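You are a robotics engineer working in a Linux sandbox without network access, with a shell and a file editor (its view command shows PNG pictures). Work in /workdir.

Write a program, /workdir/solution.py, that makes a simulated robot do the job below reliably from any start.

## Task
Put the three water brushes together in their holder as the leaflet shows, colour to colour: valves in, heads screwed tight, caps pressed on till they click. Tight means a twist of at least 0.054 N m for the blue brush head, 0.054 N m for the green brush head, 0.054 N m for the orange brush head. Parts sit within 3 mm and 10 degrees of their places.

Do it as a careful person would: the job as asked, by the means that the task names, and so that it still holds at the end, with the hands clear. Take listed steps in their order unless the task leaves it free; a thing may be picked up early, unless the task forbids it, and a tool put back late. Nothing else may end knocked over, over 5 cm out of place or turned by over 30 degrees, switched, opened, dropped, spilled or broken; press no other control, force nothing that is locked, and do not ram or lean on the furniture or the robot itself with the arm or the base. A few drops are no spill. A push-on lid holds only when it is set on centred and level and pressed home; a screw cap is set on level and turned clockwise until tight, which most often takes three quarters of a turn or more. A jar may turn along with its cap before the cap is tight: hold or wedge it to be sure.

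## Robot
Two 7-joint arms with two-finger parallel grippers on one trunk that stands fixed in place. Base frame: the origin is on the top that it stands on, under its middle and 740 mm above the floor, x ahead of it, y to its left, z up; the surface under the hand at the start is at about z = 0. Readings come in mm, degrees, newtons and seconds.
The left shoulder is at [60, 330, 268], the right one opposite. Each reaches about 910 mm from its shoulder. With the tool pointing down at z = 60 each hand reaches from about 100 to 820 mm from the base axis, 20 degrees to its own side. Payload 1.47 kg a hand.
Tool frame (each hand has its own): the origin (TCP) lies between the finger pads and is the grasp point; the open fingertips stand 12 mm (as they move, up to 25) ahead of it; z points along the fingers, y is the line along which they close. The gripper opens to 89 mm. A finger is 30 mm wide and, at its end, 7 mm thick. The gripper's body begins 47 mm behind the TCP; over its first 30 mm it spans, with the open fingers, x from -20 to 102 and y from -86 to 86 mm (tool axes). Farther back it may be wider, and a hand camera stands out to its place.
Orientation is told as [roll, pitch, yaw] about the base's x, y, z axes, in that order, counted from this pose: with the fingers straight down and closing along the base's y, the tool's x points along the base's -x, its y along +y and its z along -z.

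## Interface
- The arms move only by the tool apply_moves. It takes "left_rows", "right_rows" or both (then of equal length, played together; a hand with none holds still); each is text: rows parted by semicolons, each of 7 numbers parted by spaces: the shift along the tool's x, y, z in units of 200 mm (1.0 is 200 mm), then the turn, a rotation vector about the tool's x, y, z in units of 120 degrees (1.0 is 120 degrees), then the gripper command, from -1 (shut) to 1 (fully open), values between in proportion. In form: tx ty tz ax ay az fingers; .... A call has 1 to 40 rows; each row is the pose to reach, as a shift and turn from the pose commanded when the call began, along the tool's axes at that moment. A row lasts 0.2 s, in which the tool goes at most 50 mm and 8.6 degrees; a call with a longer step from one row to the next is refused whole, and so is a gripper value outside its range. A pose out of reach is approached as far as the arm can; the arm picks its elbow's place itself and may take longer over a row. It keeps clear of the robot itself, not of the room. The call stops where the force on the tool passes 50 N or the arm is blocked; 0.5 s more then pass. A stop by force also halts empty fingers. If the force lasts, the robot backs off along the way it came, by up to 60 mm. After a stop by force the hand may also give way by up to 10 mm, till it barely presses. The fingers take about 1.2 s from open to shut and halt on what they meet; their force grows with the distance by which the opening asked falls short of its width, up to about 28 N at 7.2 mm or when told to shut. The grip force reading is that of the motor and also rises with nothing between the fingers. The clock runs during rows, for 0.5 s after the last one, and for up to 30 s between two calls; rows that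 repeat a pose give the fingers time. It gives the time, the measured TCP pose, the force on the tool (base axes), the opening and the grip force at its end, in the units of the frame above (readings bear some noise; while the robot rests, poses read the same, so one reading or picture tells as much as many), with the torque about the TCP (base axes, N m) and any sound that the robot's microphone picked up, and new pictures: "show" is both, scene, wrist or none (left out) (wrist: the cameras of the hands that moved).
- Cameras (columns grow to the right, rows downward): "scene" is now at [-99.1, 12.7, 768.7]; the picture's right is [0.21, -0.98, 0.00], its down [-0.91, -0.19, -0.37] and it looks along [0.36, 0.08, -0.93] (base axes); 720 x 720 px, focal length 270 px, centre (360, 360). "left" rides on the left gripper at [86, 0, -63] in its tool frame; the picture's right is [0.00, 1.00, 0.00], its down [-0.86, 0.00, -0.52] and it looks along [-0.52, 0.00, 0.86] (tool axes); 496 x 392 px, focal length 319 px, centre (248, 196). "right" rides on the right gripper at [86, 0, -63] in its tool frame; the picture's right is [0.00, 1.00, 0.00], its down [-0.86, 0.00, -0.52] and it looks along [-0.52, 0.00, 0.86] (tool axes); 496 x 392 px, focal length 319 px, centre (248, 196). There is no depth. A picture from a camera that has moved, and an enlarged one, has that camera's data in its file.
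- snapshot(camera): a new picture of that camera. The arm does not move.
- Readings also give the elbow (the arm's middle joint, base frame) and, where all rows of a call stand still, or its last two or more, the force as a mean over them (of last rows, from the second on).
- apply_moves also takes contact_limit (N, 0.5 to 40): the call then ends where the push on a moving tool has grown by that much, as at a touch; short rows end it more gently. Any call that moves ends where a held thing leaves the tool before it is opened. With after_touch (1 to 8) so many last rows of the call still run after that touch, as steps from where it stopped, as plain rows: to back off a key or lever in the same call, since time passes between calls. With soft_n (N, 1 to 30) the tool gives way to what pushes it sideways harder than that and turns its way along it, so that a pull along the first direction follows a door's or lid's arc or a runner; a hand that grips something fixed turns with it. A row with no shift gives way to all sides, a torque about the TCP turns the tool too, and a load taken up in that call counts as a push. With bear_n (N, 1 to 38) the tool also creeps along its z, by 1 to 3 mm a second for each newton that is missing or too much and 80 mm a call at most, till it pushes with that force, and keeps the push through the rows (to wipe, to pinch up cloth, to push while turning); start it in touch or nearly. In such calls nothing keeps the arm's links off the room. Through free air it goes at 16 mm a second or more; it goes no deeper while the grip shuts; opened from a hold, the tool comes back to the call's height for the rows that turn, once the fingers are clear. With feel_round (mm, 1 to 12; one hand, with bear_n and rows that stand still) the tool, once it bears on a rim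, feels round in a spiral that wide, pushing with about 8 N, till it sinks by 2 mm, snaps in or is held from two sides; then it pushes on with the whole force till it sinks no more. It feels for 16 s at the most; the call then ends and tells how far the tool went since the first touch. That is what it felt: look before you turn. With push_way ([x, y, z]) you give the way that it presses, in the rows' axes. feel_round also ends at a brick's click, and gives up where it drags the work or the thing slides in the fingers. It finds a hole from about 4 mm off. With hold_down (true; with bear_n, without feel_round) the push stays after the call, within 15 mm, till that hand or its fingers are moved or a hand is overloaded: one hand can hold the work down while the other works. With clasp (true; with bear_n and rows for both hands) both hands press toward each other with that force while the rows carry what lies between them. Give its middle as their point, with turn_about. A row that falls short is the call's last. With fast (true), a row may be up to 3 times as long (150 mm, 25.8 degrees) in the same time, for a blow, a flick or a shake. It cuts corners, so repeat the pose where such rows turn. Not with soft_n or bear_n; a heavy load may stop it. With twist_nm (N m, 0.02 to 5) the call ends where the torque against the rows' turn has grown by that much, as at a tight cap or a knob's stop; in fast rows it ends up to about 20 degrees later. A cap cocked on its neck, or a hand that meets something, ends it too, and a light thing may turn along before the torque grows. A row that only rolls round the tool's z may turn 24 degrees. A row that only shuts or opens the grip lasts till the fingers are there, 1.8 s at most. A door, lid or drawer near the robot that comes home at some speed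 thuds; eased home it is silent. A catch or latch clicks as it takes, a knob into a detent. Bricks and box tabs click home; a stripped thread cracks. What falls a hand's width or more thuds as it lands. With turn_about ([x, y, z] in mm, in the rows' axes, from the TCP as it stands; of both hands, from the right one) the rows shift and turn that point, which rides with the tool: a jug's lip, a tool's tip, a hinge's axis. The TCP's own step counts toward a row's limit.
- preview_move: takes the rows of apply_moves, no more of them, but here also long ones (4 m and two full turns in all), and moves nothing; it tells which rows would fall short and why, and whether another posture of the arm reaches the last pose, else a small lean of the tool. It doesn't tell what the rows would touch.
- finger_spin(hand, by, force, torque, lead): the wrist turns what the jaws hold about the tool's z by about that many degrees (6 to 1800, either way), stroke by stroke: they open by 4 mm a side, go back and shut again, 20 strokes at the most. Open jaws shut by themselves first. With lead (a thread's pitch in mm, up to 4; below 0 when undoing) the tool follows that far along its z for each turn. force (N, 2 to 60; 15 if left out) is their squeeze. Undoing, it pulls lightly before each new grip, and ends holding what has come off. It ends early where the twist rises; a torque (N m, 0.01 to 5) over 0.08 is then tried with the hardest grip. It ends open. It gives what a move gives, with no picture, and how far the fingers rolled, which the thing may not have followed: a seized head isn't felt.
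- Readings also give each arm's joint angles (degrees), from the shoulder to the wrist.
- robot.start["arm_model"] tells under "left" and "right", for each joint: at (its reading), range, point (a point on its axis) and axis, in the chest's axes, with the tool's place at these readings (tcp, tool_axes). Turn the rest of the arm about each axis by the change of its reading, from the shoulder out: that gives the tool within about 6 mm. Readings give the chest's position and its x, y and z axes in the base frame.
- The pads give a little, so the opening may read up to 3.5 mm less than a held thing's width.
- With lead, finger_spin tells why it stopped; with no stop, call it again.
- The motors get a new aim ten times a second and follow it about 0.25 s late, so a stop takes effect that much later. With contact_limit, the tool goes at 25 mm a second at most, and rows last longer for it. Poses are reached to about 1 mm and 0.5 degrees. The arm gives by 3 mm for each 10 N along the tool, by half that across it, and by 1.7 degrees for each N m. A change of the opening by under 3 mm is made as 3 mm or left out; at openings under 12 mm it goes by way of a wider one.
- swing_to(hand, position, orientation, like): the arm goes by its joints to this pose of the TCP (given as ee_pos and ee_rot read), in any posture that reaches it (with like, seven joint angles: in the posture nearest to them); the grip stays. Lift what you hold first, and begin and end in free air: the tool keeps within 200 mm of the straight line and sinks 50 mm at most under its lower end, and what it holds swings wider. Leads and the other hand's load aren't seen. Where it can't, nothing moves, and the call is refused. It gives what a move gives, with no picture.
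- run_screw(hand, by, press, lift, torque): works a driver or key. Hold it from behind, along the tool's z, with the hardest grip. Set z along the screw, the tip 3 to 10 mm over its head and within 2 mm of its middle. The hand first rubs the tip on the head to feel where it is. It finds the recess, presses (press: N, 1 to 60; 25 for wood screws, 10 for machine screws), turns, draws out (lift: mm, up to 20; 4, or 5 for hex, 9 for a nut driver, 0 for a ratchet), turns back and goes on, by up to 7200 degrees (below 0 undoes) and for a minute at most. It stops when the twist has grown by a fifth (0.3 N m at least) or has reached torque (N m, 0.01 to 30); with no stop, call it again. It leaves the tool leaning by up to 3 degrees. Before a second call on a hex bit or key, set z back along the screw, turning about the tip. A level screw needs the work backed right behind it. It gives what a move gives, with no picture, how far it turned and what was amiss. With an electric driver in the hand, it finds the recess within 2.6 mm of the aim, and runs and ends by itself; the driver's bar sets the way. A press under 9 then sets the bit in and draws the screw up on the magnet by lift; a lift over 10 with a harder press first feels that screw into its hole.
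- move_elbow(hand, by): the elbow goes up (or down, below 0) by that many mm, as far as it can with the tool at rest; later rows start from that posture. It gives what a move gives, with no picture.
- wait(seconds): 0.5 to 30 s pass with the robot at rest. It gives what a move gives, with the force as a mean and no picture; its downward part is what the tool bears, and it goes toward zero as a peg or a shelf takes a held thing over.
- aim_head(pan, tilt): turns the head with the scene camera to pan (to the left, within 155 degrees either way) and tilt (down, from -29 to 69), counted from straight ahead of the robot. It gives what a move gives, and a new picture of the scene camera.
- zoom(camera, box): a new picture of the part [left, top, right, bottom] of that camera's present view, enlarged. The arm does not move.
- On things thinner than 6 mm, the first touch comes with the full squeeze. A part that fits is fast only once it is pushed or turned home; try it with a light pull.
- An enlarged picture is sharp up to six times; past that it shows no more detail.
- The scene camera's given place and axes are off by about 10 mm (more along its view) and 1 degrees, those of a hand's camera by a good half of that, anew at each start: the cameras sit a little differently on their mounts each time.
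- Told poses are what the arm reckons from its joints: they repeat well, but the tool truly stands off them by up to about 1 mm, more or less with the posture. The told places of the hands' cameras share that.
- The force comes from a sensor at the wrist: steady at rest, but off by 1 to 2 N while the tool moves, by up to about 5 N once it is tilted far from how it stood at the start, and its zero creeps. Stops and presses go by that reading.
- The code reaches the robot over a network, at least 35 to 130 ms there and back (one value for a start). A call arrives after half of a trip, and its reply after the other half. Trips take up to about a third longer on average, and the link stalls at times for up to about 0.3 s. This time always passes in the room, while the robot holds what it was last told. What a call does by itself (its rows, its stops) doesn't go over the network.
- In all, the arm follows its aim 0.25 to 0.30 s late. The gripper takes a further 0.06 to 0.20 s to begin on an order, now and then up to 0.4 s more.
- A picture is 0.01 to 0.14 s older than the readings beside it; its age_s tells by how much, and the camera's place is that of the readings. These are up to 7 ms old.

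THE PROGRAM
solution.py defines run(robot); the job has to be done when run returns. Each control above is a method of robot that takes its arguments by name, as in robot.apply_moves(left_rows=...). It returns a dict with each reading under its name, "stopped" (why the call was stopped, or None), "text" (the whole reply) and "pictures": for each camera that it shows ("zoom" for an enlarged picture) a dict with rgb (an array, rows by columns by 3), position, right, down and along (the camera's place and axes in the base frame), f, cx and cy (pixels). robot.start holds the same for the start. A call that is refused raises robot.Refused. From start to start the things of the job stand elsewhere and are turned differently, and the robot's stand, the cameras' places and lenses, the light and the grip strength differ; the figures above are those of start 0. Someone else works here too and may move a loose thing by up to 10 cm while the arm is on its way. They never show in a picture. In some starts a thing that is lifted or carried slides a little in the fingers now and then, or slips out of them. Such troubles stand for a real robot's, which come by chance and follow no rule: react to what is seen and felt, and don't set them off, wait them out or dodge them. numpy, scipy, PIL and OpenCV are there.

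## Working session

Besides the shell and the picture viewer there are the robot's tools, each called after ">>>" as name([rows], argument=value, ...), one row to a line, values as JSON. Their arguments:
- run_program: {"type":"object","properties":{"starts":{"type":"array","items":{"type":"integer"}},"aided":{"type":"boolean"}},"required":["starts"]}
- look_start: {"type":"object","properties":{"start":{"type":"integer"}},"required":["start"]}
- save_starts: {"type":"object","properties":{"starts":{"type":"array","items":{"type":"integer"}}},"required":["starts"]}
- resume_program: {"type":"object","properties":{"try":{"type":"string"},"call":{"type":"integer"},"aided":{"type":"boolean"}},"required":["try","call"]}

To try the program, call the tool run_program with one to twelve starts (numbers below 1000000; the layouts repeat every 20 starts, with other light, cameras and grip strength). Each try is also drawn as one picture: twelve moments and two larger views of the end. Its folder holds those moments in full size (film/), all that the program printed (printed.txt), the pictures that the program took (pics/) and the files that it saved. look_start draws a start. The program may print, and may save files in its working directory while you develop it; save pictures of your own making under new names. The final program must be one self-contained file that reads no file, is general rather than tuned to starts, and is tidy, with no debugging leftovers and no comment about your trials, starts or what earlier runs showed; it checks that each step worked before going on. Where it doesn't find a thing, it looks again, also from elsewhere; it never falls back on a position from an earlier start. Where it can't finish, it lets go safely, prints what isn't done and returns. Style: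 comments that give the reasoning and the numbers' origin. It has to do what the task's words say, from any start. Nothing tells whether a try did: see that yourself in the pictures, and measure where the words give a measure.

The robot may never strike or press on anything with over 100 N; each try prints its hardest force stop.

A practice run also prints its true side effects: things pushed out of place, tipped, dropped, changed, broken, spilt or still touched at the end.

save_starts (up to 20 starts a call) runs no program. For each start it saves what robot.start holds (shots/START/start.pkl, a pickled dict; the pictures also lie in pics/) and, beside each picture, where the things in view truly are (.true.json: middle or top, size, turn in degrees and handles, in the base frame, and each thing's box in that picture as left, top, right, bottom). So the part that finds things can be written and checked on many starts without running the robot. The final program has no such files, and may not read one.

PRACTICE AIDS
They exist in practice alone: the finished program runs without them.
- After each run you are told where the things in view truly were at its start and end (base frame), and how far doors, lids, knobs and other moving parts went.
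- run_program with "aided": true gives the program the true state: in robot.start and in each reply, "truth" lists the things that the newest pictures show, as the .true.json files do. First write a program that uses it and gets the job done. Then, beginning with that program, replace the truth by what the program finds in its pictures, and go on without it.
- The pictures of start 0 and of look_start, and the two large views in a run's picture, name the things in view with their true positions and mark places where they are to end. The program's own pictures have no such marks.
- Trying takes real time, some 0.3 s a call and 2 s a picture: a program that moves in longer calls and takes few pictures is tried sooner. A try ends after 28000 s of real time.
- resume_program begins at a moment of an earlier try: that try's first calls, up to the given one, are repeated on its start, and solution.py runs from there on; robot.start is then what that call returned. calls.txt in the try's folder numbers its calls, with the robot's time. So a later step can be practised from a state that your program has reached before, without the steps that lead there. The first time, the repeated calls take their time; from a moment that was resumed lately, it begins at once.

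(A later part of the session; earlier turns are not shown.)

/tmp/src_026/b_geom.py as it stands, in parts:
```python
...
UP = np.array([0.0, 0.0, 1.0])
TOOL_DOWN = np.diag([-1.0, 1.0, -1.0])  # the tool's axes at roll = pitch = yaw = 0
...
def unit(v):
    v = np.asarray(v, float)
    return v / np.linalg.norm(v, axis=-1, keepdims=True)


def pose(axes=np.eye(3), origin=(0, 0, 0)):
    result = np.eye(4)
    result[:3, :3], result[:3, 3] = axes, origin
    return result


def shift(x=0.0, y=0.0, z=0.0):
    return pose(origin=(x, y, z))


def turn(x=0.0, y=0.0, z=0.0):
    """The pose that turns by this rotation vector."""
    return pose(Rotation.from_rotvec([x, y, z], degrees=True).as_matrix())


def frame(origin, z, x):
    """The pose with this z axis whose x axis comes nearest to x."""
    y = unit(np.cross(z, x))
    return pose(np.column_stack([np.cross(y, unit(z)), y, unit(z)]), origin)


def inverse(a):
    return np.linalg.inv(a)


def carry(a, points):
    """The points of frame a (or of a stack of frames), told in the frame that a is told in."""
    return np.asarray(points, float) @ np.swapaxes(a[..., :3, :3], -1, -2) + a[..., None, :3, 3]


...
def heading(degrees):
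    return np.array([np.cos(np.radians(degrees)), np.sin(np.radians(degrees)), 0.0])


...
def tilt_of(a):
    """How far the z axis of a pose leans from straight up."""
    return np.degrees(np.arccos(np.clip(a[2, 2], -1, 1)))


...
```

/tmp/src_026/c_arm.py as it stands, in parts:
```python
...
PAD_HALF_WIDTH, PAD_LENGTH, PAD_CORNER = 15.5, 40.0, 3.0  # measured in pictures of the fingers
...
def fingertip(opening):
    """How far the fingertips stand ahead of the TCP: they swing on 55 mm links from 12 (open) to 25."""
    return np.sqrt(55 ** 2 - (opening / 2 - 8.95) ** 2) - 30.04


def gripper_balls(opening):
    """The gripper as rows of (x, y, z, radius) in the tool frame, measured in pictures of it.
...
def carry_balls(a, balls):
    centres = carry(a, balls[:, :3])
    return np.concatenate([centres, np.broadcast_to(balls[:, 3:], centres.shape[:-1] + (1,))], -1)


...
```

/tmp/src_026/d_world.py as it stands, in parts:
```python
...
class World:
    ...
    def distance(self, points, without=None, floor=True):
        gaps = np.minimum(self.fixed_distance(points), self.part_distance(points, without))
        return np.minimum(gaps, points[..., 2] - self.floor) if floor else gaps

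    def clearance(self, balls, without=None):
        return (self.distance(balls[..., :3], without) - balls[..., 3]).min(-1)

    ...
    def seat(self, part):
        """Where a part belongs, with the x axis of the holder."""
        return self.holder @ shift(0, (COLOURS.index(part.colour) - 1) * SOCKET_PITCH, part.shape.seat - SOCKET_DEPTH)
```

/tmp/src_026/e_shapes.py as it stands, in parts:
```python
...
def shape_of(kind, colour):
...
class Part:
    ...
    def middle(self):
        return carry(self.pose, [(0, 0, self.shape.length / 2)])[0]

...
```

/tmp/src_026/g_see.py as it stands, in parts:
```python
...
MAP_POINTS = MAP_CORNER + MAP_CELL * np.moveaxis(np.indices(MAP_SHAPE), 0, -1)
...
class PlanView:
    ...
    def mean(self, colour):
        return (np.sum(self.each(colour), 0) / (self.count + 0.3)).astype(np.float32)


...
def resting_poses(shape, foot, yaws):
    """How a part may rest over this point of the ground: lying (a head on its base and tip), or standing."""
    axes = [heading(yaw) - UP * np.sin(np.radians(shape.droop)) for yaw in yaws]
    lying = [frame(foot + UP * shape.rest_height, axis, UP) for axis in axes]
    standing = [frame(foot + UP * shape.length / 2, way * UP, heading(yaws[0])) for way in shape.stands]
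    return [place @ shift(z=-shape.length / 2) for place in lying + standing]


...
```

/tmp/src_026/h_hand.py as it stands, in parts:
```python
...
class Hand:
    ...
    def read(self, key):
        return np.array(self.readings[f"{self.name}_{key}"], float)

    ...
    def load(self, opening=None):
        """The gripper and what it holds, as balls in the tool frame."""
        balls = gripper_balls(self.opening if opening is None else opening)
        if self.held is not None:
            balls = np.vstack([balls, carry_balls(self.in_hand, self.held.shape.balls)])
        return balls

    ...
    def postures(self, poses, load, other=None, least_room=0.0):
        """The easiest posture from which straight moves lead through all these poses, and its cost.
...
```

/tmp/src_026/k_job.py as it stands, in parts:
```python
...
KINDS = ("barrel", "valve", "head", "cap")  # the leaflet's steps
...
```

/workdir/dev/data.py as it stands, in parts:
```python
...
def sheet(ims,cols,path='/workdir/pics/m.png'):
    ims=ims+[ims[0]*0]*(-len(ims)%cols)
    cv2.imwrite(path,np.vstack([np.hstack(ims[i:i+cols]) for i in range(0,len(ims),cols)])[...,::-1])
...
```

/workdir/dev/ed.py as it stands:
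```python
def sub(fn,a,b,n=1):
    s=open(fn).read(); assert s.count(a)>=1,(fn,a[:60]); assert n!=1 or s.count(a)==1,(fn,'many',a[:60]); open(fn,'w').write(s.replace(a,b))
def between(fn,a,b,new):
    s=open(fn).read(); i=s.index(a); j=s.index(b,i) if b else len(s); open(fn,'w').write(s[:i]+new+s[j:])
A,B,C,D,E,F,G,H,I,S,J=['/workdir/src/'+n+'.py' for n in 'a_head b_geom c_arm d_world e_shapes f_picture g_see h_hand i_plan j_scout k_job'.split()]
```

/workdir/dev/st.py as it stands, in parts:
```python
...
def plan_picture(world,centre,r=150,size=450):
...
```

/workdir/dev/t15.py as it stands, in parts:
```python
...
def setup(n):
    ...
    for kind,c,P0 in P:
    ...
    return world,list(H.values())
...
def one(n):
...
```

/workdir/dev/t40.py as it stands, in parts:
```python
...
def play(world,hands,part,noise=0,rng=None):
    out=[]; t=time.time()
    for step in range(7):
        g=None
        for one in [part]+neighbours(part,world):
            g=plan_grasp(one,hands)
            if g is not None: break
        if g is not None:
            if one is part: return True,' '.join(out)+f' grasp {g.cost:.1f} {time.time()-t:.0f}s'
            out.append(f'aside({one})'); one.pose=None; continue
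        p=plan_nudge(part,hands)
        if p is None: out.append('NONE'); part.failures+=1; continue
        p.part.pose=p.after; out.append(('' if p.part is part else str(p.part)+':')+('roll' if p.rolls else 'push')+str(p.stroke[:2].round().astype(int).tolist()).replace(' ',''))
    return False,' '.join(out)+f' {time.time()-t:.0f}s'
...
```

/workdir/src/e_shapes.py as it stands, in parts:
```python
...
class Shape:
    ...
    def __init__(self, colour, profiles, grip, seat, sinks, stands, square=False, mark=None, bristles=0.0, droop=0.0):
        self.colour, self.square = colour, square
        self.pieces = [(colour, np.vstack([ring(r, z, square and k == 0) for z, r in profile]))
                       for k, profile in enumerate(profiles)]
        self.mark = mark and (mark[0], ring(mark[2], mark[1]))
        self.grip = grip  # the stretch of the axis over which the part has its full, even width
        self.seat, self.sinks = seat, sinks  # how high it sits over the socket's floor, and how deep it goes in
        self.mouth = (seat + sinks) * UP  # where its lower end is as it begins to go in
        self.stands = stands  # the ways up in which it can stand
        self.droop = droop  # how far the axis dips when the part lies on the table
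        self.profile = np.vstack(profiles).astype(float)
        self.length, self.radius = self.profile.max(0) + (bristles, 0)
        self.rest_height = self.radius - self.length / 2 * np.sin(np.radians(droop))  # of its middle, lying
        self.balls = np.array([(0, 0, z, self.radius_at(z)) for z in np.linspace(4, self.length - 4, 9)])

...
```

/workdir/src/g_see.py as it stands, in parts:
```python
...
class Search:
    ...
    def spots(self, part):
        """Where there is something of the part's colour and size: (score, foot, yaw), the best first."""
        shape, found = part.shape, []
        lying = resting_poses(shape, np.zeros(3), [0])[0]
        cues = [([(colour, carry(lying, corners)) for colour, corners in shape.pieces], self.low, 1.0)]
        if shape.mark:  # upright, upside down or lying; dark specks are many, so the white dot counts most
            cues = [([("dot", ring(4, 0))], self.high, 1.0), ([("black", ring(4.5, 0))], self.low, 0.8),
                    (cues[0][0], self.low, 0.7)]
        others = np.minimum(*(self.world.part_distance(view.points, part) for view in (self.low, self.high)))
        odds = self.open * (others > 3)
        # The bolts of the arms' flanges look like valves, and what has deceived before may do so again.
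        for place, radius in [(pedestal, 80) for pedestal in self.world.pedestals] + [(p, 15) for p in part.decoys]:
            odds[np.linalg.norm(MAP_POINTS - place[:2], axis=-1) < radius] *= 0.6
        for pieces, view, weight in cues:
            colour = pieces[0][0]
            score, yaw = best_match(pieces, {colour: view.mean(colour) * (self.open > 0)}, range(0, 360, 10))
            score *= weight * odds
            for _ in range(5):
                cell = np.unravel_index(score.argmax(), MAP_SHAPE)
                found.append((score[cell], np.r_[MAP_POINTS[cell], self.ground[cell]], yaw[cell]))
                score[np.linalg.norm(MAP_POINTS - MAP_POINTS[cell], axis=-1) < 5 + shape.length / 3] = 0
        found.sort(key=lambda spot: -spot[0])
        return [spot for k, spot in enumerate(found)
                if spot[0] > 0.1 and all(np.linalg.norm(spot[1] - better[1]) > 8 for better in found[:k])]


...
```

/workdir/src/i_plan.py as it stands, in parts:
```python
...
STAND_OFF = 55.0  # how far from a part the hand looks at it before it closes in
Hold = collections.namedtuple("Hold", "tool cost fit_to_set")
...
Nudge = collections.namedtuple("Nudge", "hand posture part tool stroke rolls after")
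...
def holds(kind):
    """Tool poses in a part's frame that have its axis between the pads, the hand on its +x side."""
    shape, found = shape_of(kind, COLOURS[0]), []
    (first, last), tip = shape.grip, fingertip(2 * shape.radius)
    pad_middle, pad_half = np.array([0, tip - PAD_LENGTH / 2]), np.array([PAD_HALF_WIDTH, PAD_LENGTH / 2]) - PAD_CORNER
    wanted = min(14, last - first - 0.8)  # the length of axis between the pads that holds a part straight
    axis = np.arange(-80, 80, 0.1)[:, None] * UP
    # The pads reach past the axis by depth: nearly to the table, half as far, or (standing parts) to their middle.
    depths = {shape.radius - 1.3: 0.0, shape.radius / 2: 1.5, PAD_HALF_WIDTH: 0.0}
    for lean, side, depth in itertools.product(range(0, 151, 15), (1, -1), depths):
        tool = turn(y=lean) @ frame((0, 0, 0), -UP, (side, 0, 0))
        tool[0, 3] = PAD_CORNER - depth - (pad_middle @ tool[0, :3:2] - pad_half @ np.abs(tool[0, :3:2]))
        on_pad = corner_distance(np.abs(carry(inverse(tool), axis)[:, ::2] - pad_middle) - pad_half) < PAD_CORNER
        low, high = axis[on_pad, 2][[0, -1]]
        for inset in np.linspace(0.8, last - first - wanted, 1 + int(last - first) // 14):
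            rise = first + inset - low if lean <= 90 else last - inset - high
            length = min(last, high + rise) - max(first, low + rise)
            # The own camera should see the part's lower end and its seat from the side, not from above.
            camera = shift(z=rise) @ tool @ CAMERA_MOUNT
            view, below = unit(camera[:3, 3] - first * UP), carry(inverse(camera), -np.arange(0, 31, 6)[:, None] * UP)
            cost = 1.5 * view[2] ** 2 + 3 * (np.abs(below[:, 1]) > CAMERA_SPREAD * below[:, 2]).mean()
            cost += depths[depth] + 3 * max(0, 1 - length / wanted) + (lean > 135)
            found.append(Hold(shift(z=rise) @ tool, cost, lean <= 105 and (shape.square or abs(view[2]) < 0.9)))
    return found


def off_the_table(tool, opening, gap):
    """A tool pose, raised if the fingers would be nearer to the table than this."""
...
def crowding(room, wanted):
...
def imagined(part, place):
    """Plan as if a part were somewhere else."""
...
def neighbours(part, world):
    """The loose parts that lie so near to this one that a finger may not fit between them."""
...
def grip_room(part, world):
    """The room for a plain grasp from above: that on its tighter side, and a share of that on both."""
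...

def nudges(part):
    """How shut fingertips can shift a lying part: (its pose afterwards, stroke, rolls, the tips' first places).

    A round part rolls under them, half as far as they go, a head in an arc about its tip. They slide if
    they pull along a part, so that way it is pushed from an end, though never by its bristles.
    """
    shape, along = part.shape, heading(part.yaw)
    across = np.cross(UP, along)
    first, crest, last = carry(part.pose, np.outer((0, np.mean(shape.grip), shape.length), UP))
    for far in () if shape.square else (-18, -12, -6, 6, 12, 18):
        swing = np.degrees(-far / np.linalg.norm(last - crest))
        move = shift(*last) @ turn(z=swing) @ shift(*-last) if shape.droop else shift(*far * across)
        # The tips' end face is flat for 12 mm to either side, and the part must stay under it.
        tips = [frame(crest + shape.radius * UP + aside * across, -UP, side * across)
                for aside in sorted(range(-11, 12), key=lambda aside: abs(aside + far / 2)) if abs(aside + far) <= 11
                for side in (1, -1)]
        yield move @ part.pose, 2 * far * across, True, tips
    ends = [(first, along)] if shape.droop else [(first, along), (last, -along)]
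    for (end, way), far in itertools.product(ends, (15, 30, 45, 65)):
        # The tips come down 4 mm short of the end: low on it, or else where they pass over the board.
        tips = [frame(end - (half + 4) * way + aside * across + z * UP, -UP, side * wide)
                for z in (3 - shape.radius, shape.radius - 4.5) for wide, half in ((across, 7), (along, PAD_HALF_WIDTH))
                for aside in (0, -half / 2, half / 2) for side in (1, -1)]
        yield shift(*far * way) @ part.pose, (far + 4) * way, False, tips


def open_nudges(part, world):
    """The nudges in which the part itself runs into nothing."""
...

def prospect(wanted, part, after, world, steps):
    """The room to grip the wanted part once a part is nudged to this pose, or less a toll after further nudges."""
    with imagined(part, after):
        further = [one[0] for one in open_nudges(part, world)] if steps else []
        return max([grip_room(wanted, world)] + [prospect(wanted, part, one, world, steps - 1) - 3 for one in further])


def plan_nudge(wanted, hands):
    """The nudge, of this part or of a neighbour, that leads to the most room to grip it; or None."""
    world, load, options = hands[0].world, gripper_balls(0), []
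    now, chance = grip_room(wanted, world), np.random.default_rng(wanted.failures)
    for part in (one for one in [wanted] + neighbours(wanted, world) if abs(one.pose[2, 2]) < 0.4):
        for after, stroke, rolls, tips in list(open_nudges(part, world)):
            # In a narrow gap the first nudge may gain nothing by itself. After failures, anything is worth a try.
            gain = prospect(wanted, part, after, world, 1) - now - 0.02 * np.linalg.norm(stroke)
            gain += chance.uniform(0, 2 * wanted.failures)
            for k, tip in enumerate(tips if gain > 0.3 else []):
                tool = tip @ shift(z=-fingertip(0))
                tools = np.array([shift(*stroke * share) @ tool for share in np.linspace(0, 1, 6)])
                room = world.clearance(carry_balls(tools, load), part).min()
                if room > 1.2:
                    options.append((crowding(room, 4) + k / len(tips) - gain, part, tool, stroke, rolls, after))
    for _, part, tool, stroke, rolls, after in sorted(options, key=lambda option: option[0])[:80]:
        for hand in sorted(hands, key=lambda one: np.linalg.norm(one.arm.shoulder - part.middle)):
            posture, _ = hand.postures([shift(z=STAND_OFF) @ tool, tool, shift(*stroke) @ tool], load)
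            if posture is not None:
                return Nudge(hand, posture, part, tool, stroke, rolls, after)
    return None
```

```bash
cd /workdir && export OMP_NUM_THREADS=1 && cat > /tmp/e.py <<'E'
exec(open('/workdir/dev/ed.py').read())
between(I,'def prospect(','def plan_nudge(','''def prospect(wanted, part, after, world):
    """The room to grip the wanted part once a part is nudged to this pose.

    In a narrow gap a first nudge may gain nothing by itself, so what a second one would add counts half.
    """
    with imagined(part, after):
        places = [after] + [one[0] for one in open_nudges(part, world)]
    rooms = []
    for place in places:
        with imagined(part, place):
            rooms.append(grip_room(wanted, world))
    return (rooms[0] + max(rooms)) / 2


''')
between(I,'        for after, stroke, rolls, tips in list(open','            for k, tip in enumerate(tips if','''        for after, stroke, rolls, tips in open_nudges(part, world):
            gain = prospect(wanted, part, after, world) - now - 0.02 * np.linalg.norm(stroke)
            gain += chance.uniform(0, 2 * wanted.failures)  # after failures, any change is worth a try
''')
# a place that has deceived counts once
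sub(G,'''        for place, radius in [(pedestal, 80) for pedestal in self.world.pedestals] + [(p, 15) for p in part.decoys]:
            odds[np.linalg.norm(MAP_POINTS - place[:2], axis=-1) < radius] *= 0.6
''','''        doubts = [(pedestal, 80) for pedestal in self.world.pedestals] + [(place, 15) for place in part.decoys]
        odds[np.any([np.linalg.norm(MAP_POINTS - place[:2], axis=-1) < radius for place, radius in doubts], 0)] *= 0.6
''')
E
python /tmp/e.py; python dev/t40.py 026_start50 026_start46 026_start45 025_start35
cat > dev/t41.py <<'E'
import sys; __name__='lib'
exec(open('/workdir/dev/t15.py').read()); exec(open('/workdir/dev/t40.py').read().split('\n',1)[1]); exec(open('/workdir/dev/st.py').read().split('\n',1)[1])
def trial(n):
    world,hands=setup(n); rng=np.random.default_rng(n+int(sys.argv[2])); old=[p.pose for p in world.parts]; out=[]; tried=hard=0; t0=time.time()
    while time.time()-t0<float(sys.argv[3]):
        for p,o in zip(world.parts,old): p.pose,p.failures=o,0
        level=rng.integers(4); part=world.parts[3*level+rng.integers(3)]
        for p in world.parts[:3*level]: p.pose=world.seat(p)
        for _ in range(500):
            foot=np.r_[part.middle[:2]+rng.uniform(-120,120,2),0]
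            if not(70<foot[0]<560 and -250<foot[1]): continue
            opts=resting_poses(part.shape,foot,[rng.uniform(0,360)]); P=opts[rng.integers(len(opts))] if part.kind=='valve' else opts[0]
            b=carry_balls(P,part.shape.balls); gap=(world.distance(b[:,:3],part,floor=False)-b[:,3]).min()
            if 0<gap<6: break
        else: continue
        part.pose=P; tried+=1; c=part.middle; im=plan_picture(world,c,110,220); cv2.circle(im,(110,110),4,(255,255,255))
        ok,text=play(world,hands,part)
        if not text.startswith(' grasp'): hard+=1
        if not ok: out.append((f'{n} {part} at {c.round()} tilt {tilt_of(P):.0f}: {text}',im))
    return n,tried,hard,out
from multiprocessing import Pool
cv2.setNumThreads(1); ims=[]; T=Hd=0
for n,tried,hard,out in Pool(2).imap(trial,eval(sys.argv[1])):
    T+=tried; Hd+=hard
    for text,im in out: print(len(ims),text,flush=True); ims.append(im)
print('tried',T,'hard',Hd,'failed',len(ims))
if ims: sheet(ims[:30],6)
E
timeout 560 python dev/t41.py 'range(20)' 0 30 | cut -c1-190
```

```text
026_start50 98 orange head (True, 'roll[3,24] push[-68,-9] aside(blue cap) roll[-5,36] grasp 0.3 10s')
026_start50 118 orange head (True, 'push[-69,-1] aside(blue cap) roll[0,36] grasp 0.2 10s')
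026_start50 142 orange head (True, 'push[-69,-1] aside(blue cap) roll[-1,36] grasp 0.2 9s')
026_start50 166 orange head (True, 'push[-69,-1] aside(blue cap) roll[-1,36] grasp 0.2 9s')
026_start50 190 orange head (True, 'push[-69,-1] aside(blue cap) roll[-1,36] grasp 0.2 8s')
026_start50 604 orange head (True, 'push[-69,-1] aside(blue cap) roll[-1,36] grasp 0.2 8s')
026_start50 756 orange head (True, 'push[-49,3] grasp 4.5 2s')
026_start46 97 orange head (True, 'roll[36,-5] grasp 0.1 4s')
026_start46 167 green cap (True, 'push[45,19] grasp 0.9 6s')
026_start45 94 orange head (True, 'push[-6,49] aside(green cap) roll[36,4] grasp 0.2 15s')
025_start35 147 green cap (True, 'roll[-12,3] grasp 2.0 9s')
Still running in the background as job /tmp/bash_jobs.1000/95587b498e82 (pid 11027).
```

```bash
cd /workdir; cat /tmp/bash_jobs.1000/95587b498e82/stdout | tail -n +12 | cut -c1-200; cat /tmp/bash_jobs.1000/95587b498e82/rc /tmp/bash_jobs.1000/95587b498e82/stderr; pgrep -f t41
```

```text
0
```

```bash
cd /workdir && export OMP_NUM_THREADS=1 && sed -i "s/^def trial(n):/__name__='__main__'\ndef trial(n):/" dev/t41.py && timeout 540 python dev/t41.py 'range(20)' 0 25 > /tmp/o.txt 2>&1; cut -c1-200 /tmp/o.txt
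```

```text
multiprocessing.pool.RemoteTraceback: 
"""
Traceback (most recent call last):
  File "/workdir/dev/t41.py", line 5, in trial
    world,hands=setup(n); rng=np.random.default_rng(n+int(sys.argv[2])); old=[p.pose for p in world.parts]; out=[]; tried=hard=0; t0=time.time()
                ~~~~~^^^
  File "<string>", line 4, in setup
  File "<string>", line 45, in loadw
TypeError: pictures_of() missing 3 required positional arguments: 'H', 'a', and 'b'
"""

The above exception was the direct cause of the following exception:

Traceback (most recent call last):
  File "/workdir/dev/t41.py", line 24, in <module>
    for n,tried,hard,out in Pool(2).imap(trial,eval(sys.argv[1])):
                            ~~~~~~~~~~~~^^^^^^^^^^^^^^^^^^^^^^^^^
TypeError: pictures_of() missing 3 required positional arguments: 'H', 'a', and 'b'
```

```bash
cd /workdir && export OMP_NUM_THREADS=1 && sed -i "s/^exec(open('\/workdir\/dev\/t15.py').read()); /exec(open('\/workdir\/dev\/t15.py').read()); _po=pictures_of; /; s/^__name__='__main__'/__name__='__main__'; pictures_of=_po/" dev/t41.py && timeout 560 python dev/t41.py 'range(20)' 0 25 > /tmp/o.txt 2>&1; cut -c1-200 /tmp/o.txt
```

```text
0 1 valve of the green brush at [347. 112.   9.] tilt 180: NONE NONE NONE NONE NONE NONE NONE 4s
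1 1 orange cap at [357. 148.  10.] tilt 90: NONE NONE NONE NONE NONE NONE NONE 76s
2 2 valve of the green brush at [402. 114.   6.] tilt 90: NONE NONE NONE NONE NONE NONE NONE 17s
3 3 orange head at [496. 111.   6.] tilt 98: NONE NONE NONE NONE NONE NONE NONE 13s
4 4 orange head at [450. -29.   6.] tilt 98: NONE NONE NONE NONE NONE NONE NONE 26s
5 6 valve of the green brush at [133. 316.   6.] tilt 90: NONE NONE NONE NONE NONE NONE NONE 43s
6 7 valve of the blue brush at [323. -25.   6.] tilt 90: NONE NONE NONE NONE NONE NONE NONE 16s
7 8 valve of the orange brush at [ 383. -196.    6.] tilt 90: NONE NONE NONE NONE NONE NONE NONE 11s
8 8 valve of the blue brush at [283. 142.   9.] tilt 180: NONE NONE NONE NONE NONE NONE NONE 4s
9 9 valve of the blue brush at [427. -12.   9.] tilt 180: NONE NONE NONE NONE NONE NONE NONE 4s
10 9 blue cap at [326. 139.  10.] tilt 90: NONE NONE NONE NONE NONE NONE NONE 43s
11 10 orange head at [484. 129.   6.] tilt 98: NONE NONE NONE NONE NONE NONE NONE 27s
12 11 orange head at [508.   9.   6.] tilt 98: NONE NONE NONE NONE NONE NONE NONE 21s
13 13 valve of the orange brush at [ 374. -244.    9.] tilt 180: NONE NONE NONE NONE NONE NONE NONE 4s
14 14 valve of the blue brush at [105. 274.   6.] tilt 90: NONE NONE NONE NONE NONE NONE NONE 17s
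15 15 blue cap at [496. 232.  10.] tilt 90: NONE NONE NONE NONE NONE NONE NONE 68s
16 16 orange head at [ 101. -129.    6.] tilt 98: NONE NONE NONE NONE NONE NONE NONE 73s
17 17 blue cap at [321.  90.  10.] tilt 90: NONE NONE NONE NONE NONE NONE NONE 48s
18 18 valve of the orange brush at [ 405. -169.    6.] tilt 90: roll[-12,-2] roll[-12,-2] roll[12,2] roll[-12,-2] roll[12,2] roll[-12,-2] roll[12,2] 23s
19 19 green head at [324.  74.   6.] tilt 98: NONE NONE NONE NONE NONE NONE NONE 17s
tried 117 hard 41 failed 20
```

View /workdir/pics/m.png

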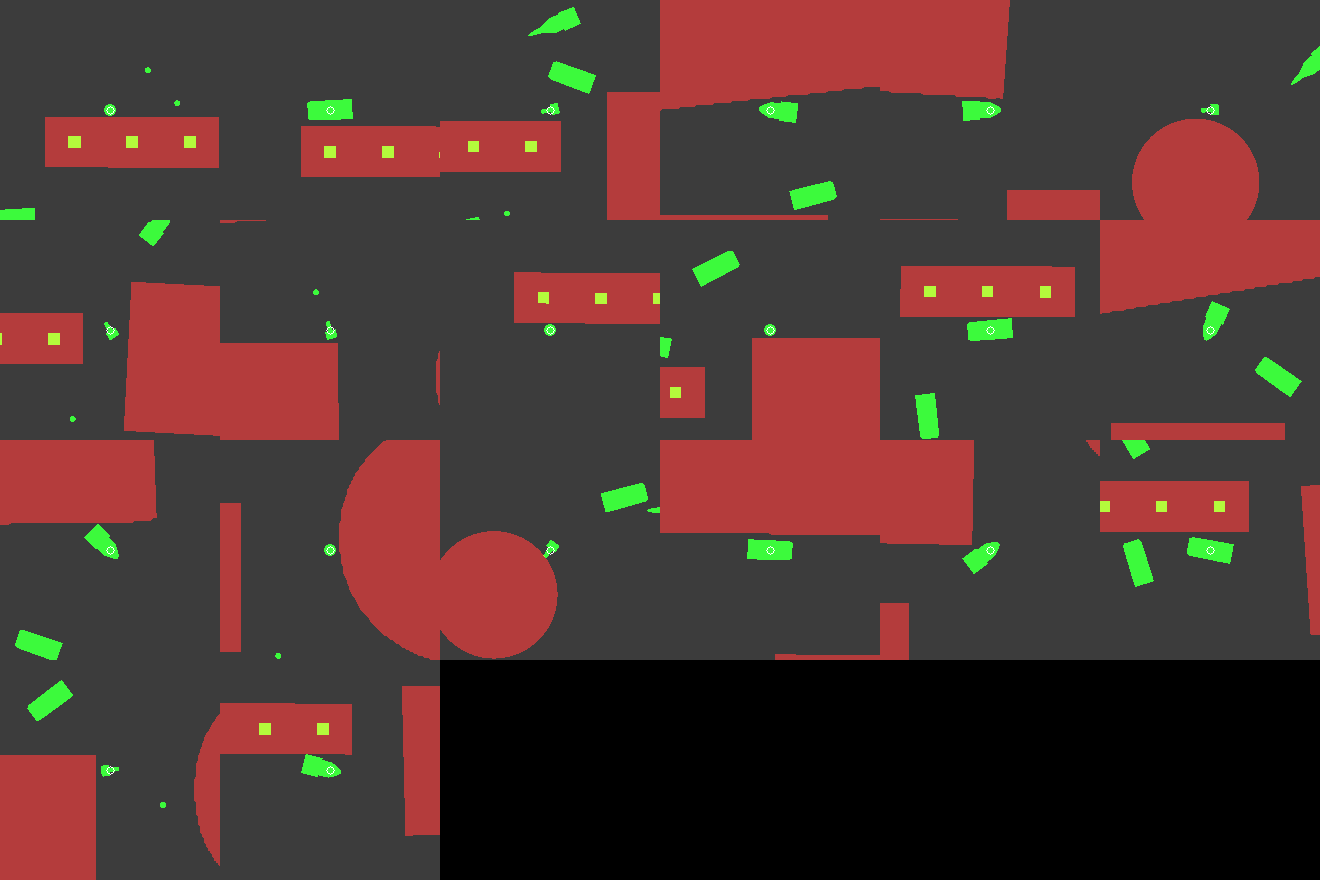

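```bash
cd /workdir && export OMP_NUM_THREADS=1 && cat > dev/t42.py <<'E'
import glob,pickle,re,sys,numpy as np
for d in sorted(glob.glob('/workdir/runs/'+sys.argv[1])):
    ev=[];n=0
    for l in open(d+'/log.txt'):
        if l.startswith('  #'): n=int(l.split()[0][1:]); last=l
        m=re.match(r'Setback: the (.*?) (has slipped|is not where|is not seen well)|Setback: the fingers did not shut on the (.*?) as',l)
        if m: ev.append((n,m.group(1) or m.group(3),m.group(2) or 'no shut',last))
    if not ev: continue
    f=open(d+'/calls.pkl','rb'); T=[]; 
    while True:
        try: c=pickle.load(f)
        except Exception: break
        T.append((c[2].get('truth') or [],{h:c[2].get(h+'_ee_pos') for h in('left','right')},c[0]) if isinstance(c[2],dict) else ([],{},c[0]))
    for n,name,what,last in ev:
        key='flow valve' if 'valve' in name else name.replace(' ',' brush ')
        seq=[]
        for k in range(max(0,n-25),min(n+45,len(T))):
            ts=[t for t in T[k][0] if t['name']==key and not(key=='flow valve' and t['centre'][2]==104)]
            s=' '.join('(%d,%d,%d)t%d'%(*t['centre'],t['tilt']) for t in ts)
            if s and (not seq or seq[-1][1]!=s): seq.append((k,s))
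        before=[s for s in seq if s[0]<n][-2:]; after=[s for s in seq if s[0]>=n][:2]
        print(d[-11:],n,name[:12],what,T[n][2],last.split()[4:7] if what=='has slipped' else '','|',before,'->',after)
E
python dev/t42.py '02[456]_*' | tr -d "'" | cut -c1-260
```

```text
024_start20 1039 blue cap no shut zoom  | [(1014, (307,274,10)t90), (1021, (271,235,10)t90)] -> [(1074, (270,235,10)t90), (1075, (270,234,65)t90)]
024_start21 254 blue barrel is not where apply_moves  | [(229, (326,306,8)t90)] -> []
024_start21 283 blue barrel is not where apply_moves  | [(258, (326,306,8)t90)] -> []
024_start21 312 blue barrel is not where apply_moves  | [(287, (326,306,8)t90)] -> [(347, (326,306,61)t90), (348, (286,201,92)t62)]
024_start21 948 blue cap no shut zoom  | [(930, (143,-69,10)t90), (931, (137,-68,10)t90)] -> [(986, (136,-69,10)t90), (987, (144,-57,63)t90)]
024_start22 681 orange cap has slipped apply_moves [[441.6,, 111.7,, 84.0]] | [(656, (435,91,10)t90)] -> [(681, (414,90,10)t90), (682, (403,93,10)t90)]
024_start22 723 orange cap has slipped swing_to [[220.0,, -22.0,, 82.0]] | [(721, (403,94,145)t90), (722, (297,1,74)t119)] -> [(723, (243,-10,10)t90), (724, (242,-7,10)t90)]
024_start22 892 blue cap has slipped swing_to [[262.1,, 95.1,, 124.8]] | [(867, (225,74,10)t90), (891, (225,74,64)t90)] -> [(892, (178,132,11)t88), (893, (180,131,10)t90)]
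024_start27 690 orange cap is not where apply_moves  | [(665, (373,195,10)t90), (685, (430,134,10)t90)] -> []
024_start28 274 valve of the no shut zoom  | [(261, (217,317,9)t180 (464,-138,9)t0 (421,-182,9)t0), (262, (218,319,9)t180 (464,-138,9)t0 (421,-182,9)t0)] -> [(310, (218,319,9)t179 (464,-138,9)t0 (421,-182,9)t0), (311, (217,318,64)t179 (464,-138,9)t0 (421,-182,
025_start31 722 orange cap has slipped swing_to [[432.2,, -178.3,, 161.5]] | [(720, (355,-211,64)t90), (721, (355,-212,85)t90)] -> [(722, (492,-174,10)t90), (723, (491,-172,10)t90)]
025_start34 235 orange barre is not seen well zoom  | [(230, (265,98,128)t35), (231, (265,98,113)t35)] -> [(236, (265,98,128)t35), (237, (265,98,127)t35)]
025_start34 514 valve of the no shut zoom  | [(489, (86,154,9)t0), (498, (88,213,10)t132)] -> []
025_start36 301 valve of the is not where apply_moves  | [(276, (339,274,9)t0 (359,87,9)t0 (293,-132,9)t0), (296, (339,274,9)t0 (359,87,9)t0 (358,-131,9)t180)] -> [(344, (339,274,9)t0 (359,86,9)t0 (358,-131,9)t180), (345, (339,274,9)t0 (359,86,64)t0 (358,-131,
026_start40 472 valve of the has slipped apply_moves [[105.8,, -41.6,, 162.3]] | [(470, (79,-19,9)t1), (471, (100,-36,57)t1)] -> [(472, (102,-39,55)t9), (473, (143,-59,9)t180)]
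026_start44 716 orange cap has slipped swing_to [[219.1,, 18.7,, 253.4]] | [(714, (221,-4,168)t90), (715, (216,-5,197)t83)] -> [(716, (333,-281,17)t70), (717, (333,-285,10)t90)]
026_start52 256 green barrel is not seen well zoom  | [(249, (315,190,108)t0), (254, (314,189,99)t0)] -> [(257, (315,190,126)t0), (259, (314,190,126)t0)]
026_start52 388 valve of the no shut zoom  | [(363, (381,246,9)t0 (315,-175,9)t0 (366,189,9)t0), (376, (381,246,9)t0 (403,-144,9)t180 (366,189,9)t0)] -> [(423, (381,246,9)t0 (403,-144,10)t175 (366,189,9)t0), (424, (381,246,9)t0 (403,-144,65)t175 (366,189,9)t0)
```

```bash
cd /workdir && export OMP_NUM_THREADS=1 && cat > dev/t43.py <<'E'
exec(open('/workdir/dev/data.py').read())
import re,sys
rows=[]
for d in sorted(glob.glob('/workdir/runs/'+sys.argv[1])):
    looks=[];n=0;bad=[]
    for l in open(d+'/log.txt'):
        if l.startswith('  #'): n=int(l.split()[0][1:])
        m=re.match(r'\* look (\w+) '+sys.argv[2],l)
        if m: looks.append((n,m.group(1)))
        if re.match(r'Setback: .*(slipped|did not shut|seen well)',l): bad.append(n)
    f=open(d+'/calls.pkl','rb'); C=[]
    while True:
        try: c=pickle.load(f)
        except Exception: break
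        if isinstance(c[2],dict): c[2].pop('pictures')
        C.append(c)
    for i,(n,col) in enumerate(looks):
        for k in range(n+2,n+9):
            name,kw,r=C[k]
            rows_=kw.get('left_rows') or kw.get('right_rows') or ''
            if rows_.strip()=='0 0 0 0 0 0 -1.0000':
                h='left' if 'left_rows' in kw else 'right'
                tool=pose(Rotation.from_euler("xyz",r[h+'_ee_rot'],degrees=True).as_matrix()@TOOL_DOWN,r[h+'_ee_pos'])
                t=[t for t in r.get('truth') or [] if t['name']==f'{col} brush {sys.argv[2]}']
                c=carry(inverse(tool),[t[0]['centre']])[0].round() if t else None
                nxt=looks[i+1][0] if i+1<len(looks) else 9999
                out=[b-k for b in bad if k<=b<min(nxt,k+30)]
                w=[C[j][2].get(h+'_grip_width') for j in range(k,k+6) if isinstance(C[j][2],dict)]
                rows.append((bool(out),f"{d[-11:]} {k} {h[0]} tilt {np.degrees(np.arccos(-tool[2,2])):.0f} roll {np.degrees(np.arcsin(tool[2,1])):.0f} mid {c} F {r[h+'_grasp_force']} w {w} {out or ''}"))
                break
for b,r in sorted(rows,key=lambda r:-r[0])[:int(sys.argv[3])]: print(r)
print(len(rows))
E
python dev/t43.py '02[456]_*' cap 34
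```

```text
024_start20 1025 l tilt 29 roll -0 mid [ -8. -53.  18.] F 22.4 w [0.0, 31.9, 31.9, 88.9, 88.9, 88.9] [14]
024_start21 933 l tilt 21 roll 15 mid [ -1. -86.  -1.] F 17.9 w [0.0, 24.9, 24.9, 24.9, 24.9, 24.9] [15]
024_start22 680 l tilt 30 roll -0 mid [ 8. -0. 27.] F 27.7 w [20.8, 0.0, 0.0, 88.8, 88.8, None] [1]
024_start22 719 l tilt 15 roll 0 mid [15. -0. 23.] F 28.2 w [20.8, 20.8, 20.8, 20.8, 0.0, 88.8] [4]
024_start22 890 l tilt 45 roll -0 mid [-17.   1.  10.] F 27.4 w [20.8, 20.8, 0.0, 88.8, 88.8, 88.8] [2]
025_start31 719 l tilt 45 roll 0 mid [-17.  -0.   9.] F 28.0 w [20.9, 20.9, 20.9, 0.0, 88.7, 88.7] [3]
026_start44 710 r tilt 0 roll 0 mid [21. -0. 15.] F 27.6 w [20.4, 20.4, 20.4, 20.4, 20.4, 20.4] [6]
024_start20 205 r tilt 29 roll 0 mid [-23.   0.  14.] F 27.9 w [20.9, 20.9, 20.9, 20.9, 20.9, 20.9] 
024_start20 893 r tilt 0 roll 0 mid [20. -1. 16.] F 28.0 w [20.9, 20.9, 20.9, 20.9, 20.9, 20.9] 
024_start20 957 r tilt 30 roll 0 mid [ 9. -0. 27.] F 28.0 w [20.9, 20.9, 20.9, 20.9, 20.9, 20.9] 
024_start20 1074 l tilt 15 roll 0 mid [-5. -1. 22.] F 28.2 w [20.9, 20.9, 20.9, 20.9, 20.9, 20.9] 
024_start20 1106 l tilt 45 roll 0 mid [-5. -1. 23.] F 27.9 w [20.9, 20.9, 20.9, 20.9, 20.9, 20.9] 
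024_start21 805 r tilt 0 roll 0 mid [-5. -0. 15.] F 24.1 w [20.9, 20.9, 20.9, 20.9, 20.5, 20.5] 
024_start21 865 l tilt 8 roll 0 mid [ 9. -0. 28.] F 25.2 w [20.5, 20.5, 20.5, 20.5, 20.0, 20.0] 
024_start21 986 l tilt 22 roll 14 mid [-14.   1.  19.] F 24.3 w [19.6, 19.6, 19.6, 19.6, 19.6, 19.6] 
024_start22 761 l tilt 30 roll -0 mid [ 2. -0. 24.] F 27.4 w [20.8, 20.8, 20.8, 20.8, 20.8, 20.8] 
024_start22 827 r tilt 14 roll -0 mid [-6.  1. 17.] F 27.5 w [20.8, 20.8, 20.8, 20.8, 20.8, 20.8] 
024_start22 936 r tilt 1 roll -0 mid [11.  1. 16.] F 27.7 w [20.3, 20.3, 20.3, 20.3, 20.3, 20.3] 
024_start27 734 r tilt 1 roll 0 mid [13.  0. 19.] F 21.0 w [20.9, 20.9, 20.9, 20.9, 20.9, 20.9] 
024_start27 795 l tilt 2 roll 0 mid [21.  1. 19.] F 20.8 w [20.9, 20.9, 20.9, 20.9, 20.9, 20.9] 
024_start27 861 l tilt 31 roll -0 mid [ 8. -1. 26.] F 21.5 w [20.9, 20.9, 20.9, 20.9, 20.9, 20.9] 
024_start28 863 l tilt 45 roll 0 mid [-17.   0.   9.] F 27.6 w [20.9, 20.9, 20.9, 20.9, 20.9, 20.9] 
024_start28 931 l tilt 14 roll 0 mid [21.  0. 24.] F 27.8 w [20.9, 20.9, 20.9, 20.9, 20.9, 20.9] 
024_start28 996 l tilt 45 roll -0 mid [-10.   0.  16.] F 27.6 w [20.9, 20.9, 20.9, 20.9, 20.9] 
024_start29 814 r tilt 0 roll 0 mid [21.  1. 17.] F 28.3 w [20.4, 20.4, 20.4, 20.4, 20.4, 20.4] 
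024_start29 872 l tilt 14 roll 0 mid [-15.  -0.  17.] F 27.1 w [20.8, 20.8, 20.8, 20.8, 20.8, 20.8] 
024_start29 946 l tilt 20 roll -15 mid [-15.   0.  19.] F 28.2 w [19.6, 19.6, 19.6, 19.6, 19.6, 19.6] 
025_start31 756 r tilt 29 roll 0 mid [ 2. -1. 24.] F 27.6 w [20.9, 20.9, 20.9, 20.9, 20.9, 19.6] 
025_start31 815 l tilt 30 roll -0 mid [ 8.  0. 27.] F 28.2 w [20.9, 20.0, 20.0, 20.0, 20.0, 20.0] 
025_start31 879 l tilt 33 roll 15 mid [ 2.  0. 28.] F 27.9 w [20.0, 20.0, 20.0, 20.0, 20.0, 20.0] 
025_start33 800 r tilt 46 roll 0 mid [-16.   0.  10.] F 22.3 w [20.8, 20.8, 20.8, 20.8, 20.8, 20.8] 
025_start33 863 l tilt 20 roll 15 mid [13. -1. 26.] F 22.0 w [20.0, 20.0, 20.0, 20.0, 20.0, 20.0] 
025_start33 932 l tilt 28 roll 0 mid [-14.  -0.  14.] F 22.0 w [20.8, 20.8, 20.8, 20.8, 20.8, 20.8] 
025_start34 175 r tilt 46 roll 0 mid [-4.  1. 22.] F 28.1 w [20.8, 20.8, 20.8, 20.8, 20.8, 20.8] 
81
```

```bash
cd /workdir && export OMP_NUM_THREADS=1 && cat > /tmp/e.py <<'E'
exec(open('/workdir/dev/ed.py').read())
between(I,'def nudges(part):','def prospect(','''def nudges(part, world):
    """How a part can be shifted without running into anything: (its pose afterwards, its move, whether it rolls).

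    A round part rolls across, a head in an arc about its tip. A long part is pushed from an end, though
    never by its bristles; a short or a standing one can be pushed any way.
    """
    shape, lies, options = part.shape, abs(part.pose[2, 2]) < 0.4, []
    crest, last = carry(part.pose, np.outer((np.mean(shape.grip), shape.length), UP))
    for far in (-18, -12, -6, 6, 12, 18) if lies and not shape.square else ():
        move = far * heading(part.yaw + 90)
        arc = shift(*last) @ turn(z=np.degrees(-far / np.linalg.norm(last - crest))) @ shift(*-last)
        options.append(((arc if shape.droop else shift(*move)) @ part.pose, move, True))
    step = 15 if part.kind == "valve" or not lies else 360 if shape.droop else 180
    for angle, far in itertools.product(range(0, 360, step), (20, 45) if step == 15 else (15, 30, 45, 65)):
        move = far * heading(part.yaw + angle)
        options.append((shift(*move) @ part.pose, move, False))
    for after, move, rolls in options:
        # Pushed, it gets over the holder's flat tabs, which its balls clear when lifted; rolled, it comes back.
        start, end = (carry_balls(shift(z=0 if rolls else 4) @ one, shape.balls) for one in (part.pose, after))
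        if world.clearance(np.linspace(start, end, 9), part).min() > min(world.clearance(start, part), 0.5) - 0.5:
            yield after, move, rolls


def rolling_tips(part, move, up):
    """Where shut fingertips that lean this way can begin to roll a part, the best first, and their stroke.

    They go about twice as far as the part, which has to stay under their end face: that is flat for 12 mm
    to either side.
    """
    axis, far = unit(np.cross(UP, move)), np.linalg.norm(move)
    normal = unit(up - (up @ axis) * axis)
    face = np.cross(axis, normal)
    crest = carry(part.pose, [np.mean(part.shape.grip) * UP])[0] + part.shape.radius * normal
    asides = sorted(np.arange(-11, 12 - far, 2), key=lambda aside: abs(aside + far / 2))
    return [frame(crest + aside * face, -up, side * face) for aside in asides for side in (1, -1)], move + far * face


def pushing_tips(part, move, up):
    """The same for a push. The tips come down 4 mm short of the part: low on it, or high to pass over the board."""
    way, across = unit(move), unit(np.cross(UP, move))
    corners = carry(part.pose, np.vstack([corners for _, corners in part.shape.pieces]))
    end = corners.mean(0) * (1, 1, 0) + ((corners - corners.mean(0)) @ way).min() * way
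    return [frame(end - (half + 4) * way + aside * across + z * UP, -up, side * wide)
            for z in (corners[:, 2].min() + 3, corners[:, 2].max() - 4.5)
            for wide, half in ((across, 7), (way, PAD_HALF_WIDTH))
            for aside in (0, -half / 2, half / 2) for side in (1, -1)], move + 4 * way


def strokes(part, move, rolls, world):
    """The clear strokes that give a part this move, with the hand upright or leaning: (cost, first pose, stroke)."""
    load, ahead = gripper_balls(0), unit(move)
    for lean in (0 * UP, ahead, -ahead, np.cross(UP, ahead), np.cross(ahead, UP)):
        tips, stroke = (rolling_tips if rolls else pushing_tips)(part, move, unit(UP + 0.45 * lean))  # 24 degrees
        tools = np.array([off_the_table(tip @ shift(z=-fingertip(0)), 0, 2) for tip in tips])
        path = np.array([shift(z=STAND_OFF / 2)] + [shift(*stroke * share) for share in np.linspace(0, 1, 6)])
        rooms = world.clearance(carry_balls(path[:, None] @ tools, load), part).min(0)
        apart = (part.distance(carry(tools, load[:, :3])) - load[:, 3]).min(1)
        for k in np.flatnonzero((rooms > 1.2) & (rolls | (apart > 2))):
            yield crowding(rooms[k], 4) + k / len(tips) + 3 * lean.any(), tools[k], stroke


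''')
sub(I,'open_nudges(part, world)]','nudges(part, world)]')
between(I,'    world, load, options = hands[0].world, gripper_balls(0), []\n    now, chance',None,'''    world, options = hands[0].world, []
    now, chance = grip_room(wanted, world), np.random.default_rng(wanted.failures)
    for part in [wanted] + neighbours(wanted, world):
        for after, move, rolls in nudges(part, world):
            ways = sorted(strokes(part, move, rolls, world), key=lambda way: way[0])[:12]
            if ways:
                gain = prospect(wanted, part, after, world) - now - 0.03 * np.linalg.norm(move)
                gain += chance.uniform(0, 2 * wanted.failures)  # after failures, any change is worth a try
                options += [(cost - gain, part, tool, stroke, rolls, after) for cost, tool, stroke in ways if gain > 0.3]
    for _, part, tool, stroke, rolls, after in sorted(options, key=lambda option: option[0])[:80]:
        for hand in sorted(hands, key=lambda one: np.linalg.norm(one.arm.shoulder - part.middle)):
            posture, _ = hand.postures([shift(z=STAND_OFF) @ tool, tool, shift(*stroke) @ tool], gripper_balls(0))
            if posture is not None:
                return Nudge(hand, posture, part, tool, stroke, rolls, after)
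    return None
''')
sub(E,'''        self.rest_height = self.radius - self.length / 2 * np.sin(np.radians(droop))  # of its middle, lying
''','''        # The height of its middle when it lies.
        self.rest_height = ((self.profile - (self.length / 2, 0)) @ heading(90 - droop)[:2]).max()
''')
E
python /tmp/e.py; sed -i "s/+str(p.stroke\[:2\]/+('L' if p.tool[2,2]>-.99 else '')+str(p.stroke[:2]/" dev/t40.py; python -c "
exec(open('/workdir/dev/data.py').read())
print([round(shape_of(k,'blue').rest_height,2) for k in KINDS])"; python dev/t40.py 026_start46 026_start45 025_start35 & python dev/t40.py 026_start50; wait
```

```text
[np.float64(7.5), np.float64(5.95), np.float64(8.33), np.float64(10.25)]
026_start46 97 orange head (True, 'roll[36,-5] grasp 0.1 4s')
026_start46 167 green cap (True, 'push[31,13] grasp 0.5 7s')
026_start50 98 orange head (True, 'roll[3,24] push[-68,-9] aside(blue cap) roll[-5,36] grasp 0.3 13s')
026_start50 118 orange head (True, 'push[-69,-1] aside(blue cap) roll[0,36] grasp 0.2 11s')
026_start45 94 orange head (True, 'push[-6,49] aside(green cap) roll[36,4] grasp 0.2 19s')
026_start50 142 orange head (True, 'push[-69,-1] aside(blue cap) roll[-1,36] grasp 0.2 10s')
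025_start35 147 green cap (True, 'rollL[-22,6] grasp 0.2 9s')
026_start50 166 orange head (True, 'push[-69,-1] aside(blue cap) roll[-1,36] grasp 0.2 12s')
026_start50 190 orange head (True, 'push[-69,-1] aside(blue cap) roll[-1,36] grasp 0.2 11s')
026_start50 604 orange head (True, 'push[-69,-1] aside(blue cap) roll[-1,36] grasp 0.2 11s')
026_start50 756 orange head (True, 'push[-49,3] grasp 4.5 3s')
```

```bash
cd /workdir && export OMP_NUM_THREADS=1 && sed -i "s/if p is None: out.append('NONE'); part.failures+=1; continue/if p is None:\n            out.append('NONE'); part.failures+=2\n            if part.failures>3: break\n            continue/" dev/t40.py && (timeout 1500 python dev/t41.py 'range(20)' 0 40 > /tmp/o.txt 2>&1; cut -c1-200 /tmp/o.txt)
```

```text
0 3 orange head at [496. 111.   8.] tilt 98: pushL[2,19] NONE NONE 4s
1 4 green barrel at [288. 466.   8.] tilt 90: pushL[18,5] NONE NONE 6s
2 6 valve of the green brush at [133. 316.   6.] tilt 90: NONE NONE 48s
3 8 green barrel at [359. 464.   8.] tilt 90: pushL[-18,5] NONE NONE 4s
4 11 orange head at [508.   9.   8.] tilt 98: rollL[-8,8] rollL[9,-7] rollL[-8,8] rollL[9,-7] rollL[-8,8] rollL[9,-7] rollL[-8,8] 20s
5 14 valve of the blue brush at [105. 274.   6.] tilt 90: NONE NONE 37s
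6 15 green barrel at [305. 504.   8.] tilt 90: NONE NONE 3s
7 16 orange head at [ 101. -129.    8.] tilt 98: NONE NONE 19s
8 17 green barrel at [425. 515.   8.] tilt 90: pushL[68,-10] pushL[68,-10] pushL[68,-10] pushL[49,-7] pushL[19,-3] NONE NONE 32s
tried 215 hard 69 failed 9
```

```bash
cd /workdir && export OMP_NUM_THREADS=1 && cat > /tmp/e.py <<'E'
exec(open('/workdir/dev/ed.py').read())
sub(I,'''            found.append(Hold(''','''            # A part that is held by its very end swings under its weight, and is lost after a short slide.
            cost += 4 * ((max(first, low + rise) + length / 2 - np.mean(shape.grip)) / (last - first) * 2) ** 2
            found.append(Hold(''')
E
python /tmp/e.py; timeout 570 python dev/t15.py 'range(20)' > /tmp/t15b.txt 2>&1; grep -v '^  ' /tmp/t15b.txt | cut -c1-150
```

```text
0 -- l75+12.6 r30+6.9 l45+0.1 l30+0.5 l30+0.7 r60+0.9 r45+8.9 -- r90+1.8 r60+6.1 -- 55s
1 -- l45+5.0 l60-5.3 l45+0.2 r45+0.2 l15+0.4 r60+0.8 l75-10.4 l45+0.2 r90+2.0 l60+1.7 l75+6.2 54s
2 l45+3.4 l60+1.6 -- r30+0.6 r45+0.2 r45+0.6 r60+2.1 l60+1.1 l60+1.9 l45+0.2 r75+2.7 l45+0.5 33s
3 r45+5.1 l75-5.9 l60+4.7 l45+0.1 l45+0.1 l45+0.1 l60+0.7 r60+7.9 l45+1.4 r90+2.0 l75+4.1 l75+1.0 31s
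4 l75-4.8 r45+2.5 l45+6.6 l45+0.2 l45+0.7 l45+0.2 r75+2.2 l60+1.1 l45+0.9 r90+1.7 l75+8.4 r45+1.7 32s
5 l45+2.7 l60+2.7 l45+2.3 l45+0.2 r15+1.0 l45+0.1 -- l45+2.8 l60+1.9 r75+1.5 r75+4.1 r90+3.2 24s
6 l60+7.9 l60-6.7 l60-5.0 l45+0.3 l45+0.5 l45+0.2 -- -- l60+1.2 r75+0.6 -- l60+0.4 27s
7 -- l60+10.1 l60+7.3 l30+0.4 r45+0.2 r45+0.6 r60+2.3 l60+1.3 l45+0.6 r75+0.5 l90+8.2 l60+1.5 33s
8 l75-4.6 l45+3.9 l30+5.3 l45+0.1 r45+0.2 l45+1.0 -- l60+5.6 r45+3.9 l45+0.1 l75+6.7 l60+2.3 31s
9 l45+3.0 l60+1.9 l45+3.3 l45+0.1 l45+0.1 l30+0.5 r60+1.0 -- l60+5.7 r90-2.0 l75+4.4 l75+3.8 36s
10 r60+2.2 l60+4.4 l60+4.8 r15+0.5 l45+0.4 r15+0.5 -- l60+1.1 -- l60+0.1 l75+2.0 r60+0.6 24s
11 l60+4.4 l45+2.1 l45+3.5 l45+0.2 r45+0.2 r45+0.8 r60+3.6 l60+4.7 -- l45+0.8 l60+1.3 l45+5.4 25s
12 l45+5.3 l75-7.8 l60+5.0 r45+0.2 l15+0.4 l45+0.2 r60+5.1 -- l60+6.2 l45+0.3 l45+0.2 l45+0.4 24s
13 -- l45+2.4 l45+3.0 r45+0.2 r45+0.8 r45+0.2 -- -- l45+1.4 r45+0.3 l75+7.3 l60+1.5 32s
14 r45+4.1 -- l60+7.3 l45+0.2 r15+0.4 l45+0.1 l60+4.3 -- r45+11.4 r45+1.1 l75+2.3 l75+7.8 38s
15 r60+2.2 l60-4.8 l45+4.0 l45+0.1 l45+0.1 r45+0.2 -- l60+0.9 -- l75+7.0 -- r75+2.2 26s
16 l60+5.9 l60-10.9 l60+6.0 l45+0.4 l45+0.2 l45+0.1 l75+3.1 -- -- r90+2.9 l45+1.4 l45+4.5 19s
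17 l45+4.2 l60+4.0 l45+3.8 r15+0.6 l45+0.2 l45+1.0 l60+3.1 -- l60+1.5 -- -- r60+1.0 28s
18 l60+6.3 l60+3.3 l45+3.7 r15+0.5 r15+0.4 l45+0.1 r90-4.6 l60+0.7 l60+3.7 l75+1.4 l45+0.9 r60+0.6 25s
19 l60+3.6 l45+3.6 l60+3.7 r15+0.7 r45+0.2 l45+0.4 r90-3.8 l60+2.8 -- r60+0.3 l75+2.3 r60+0.5 25s
```

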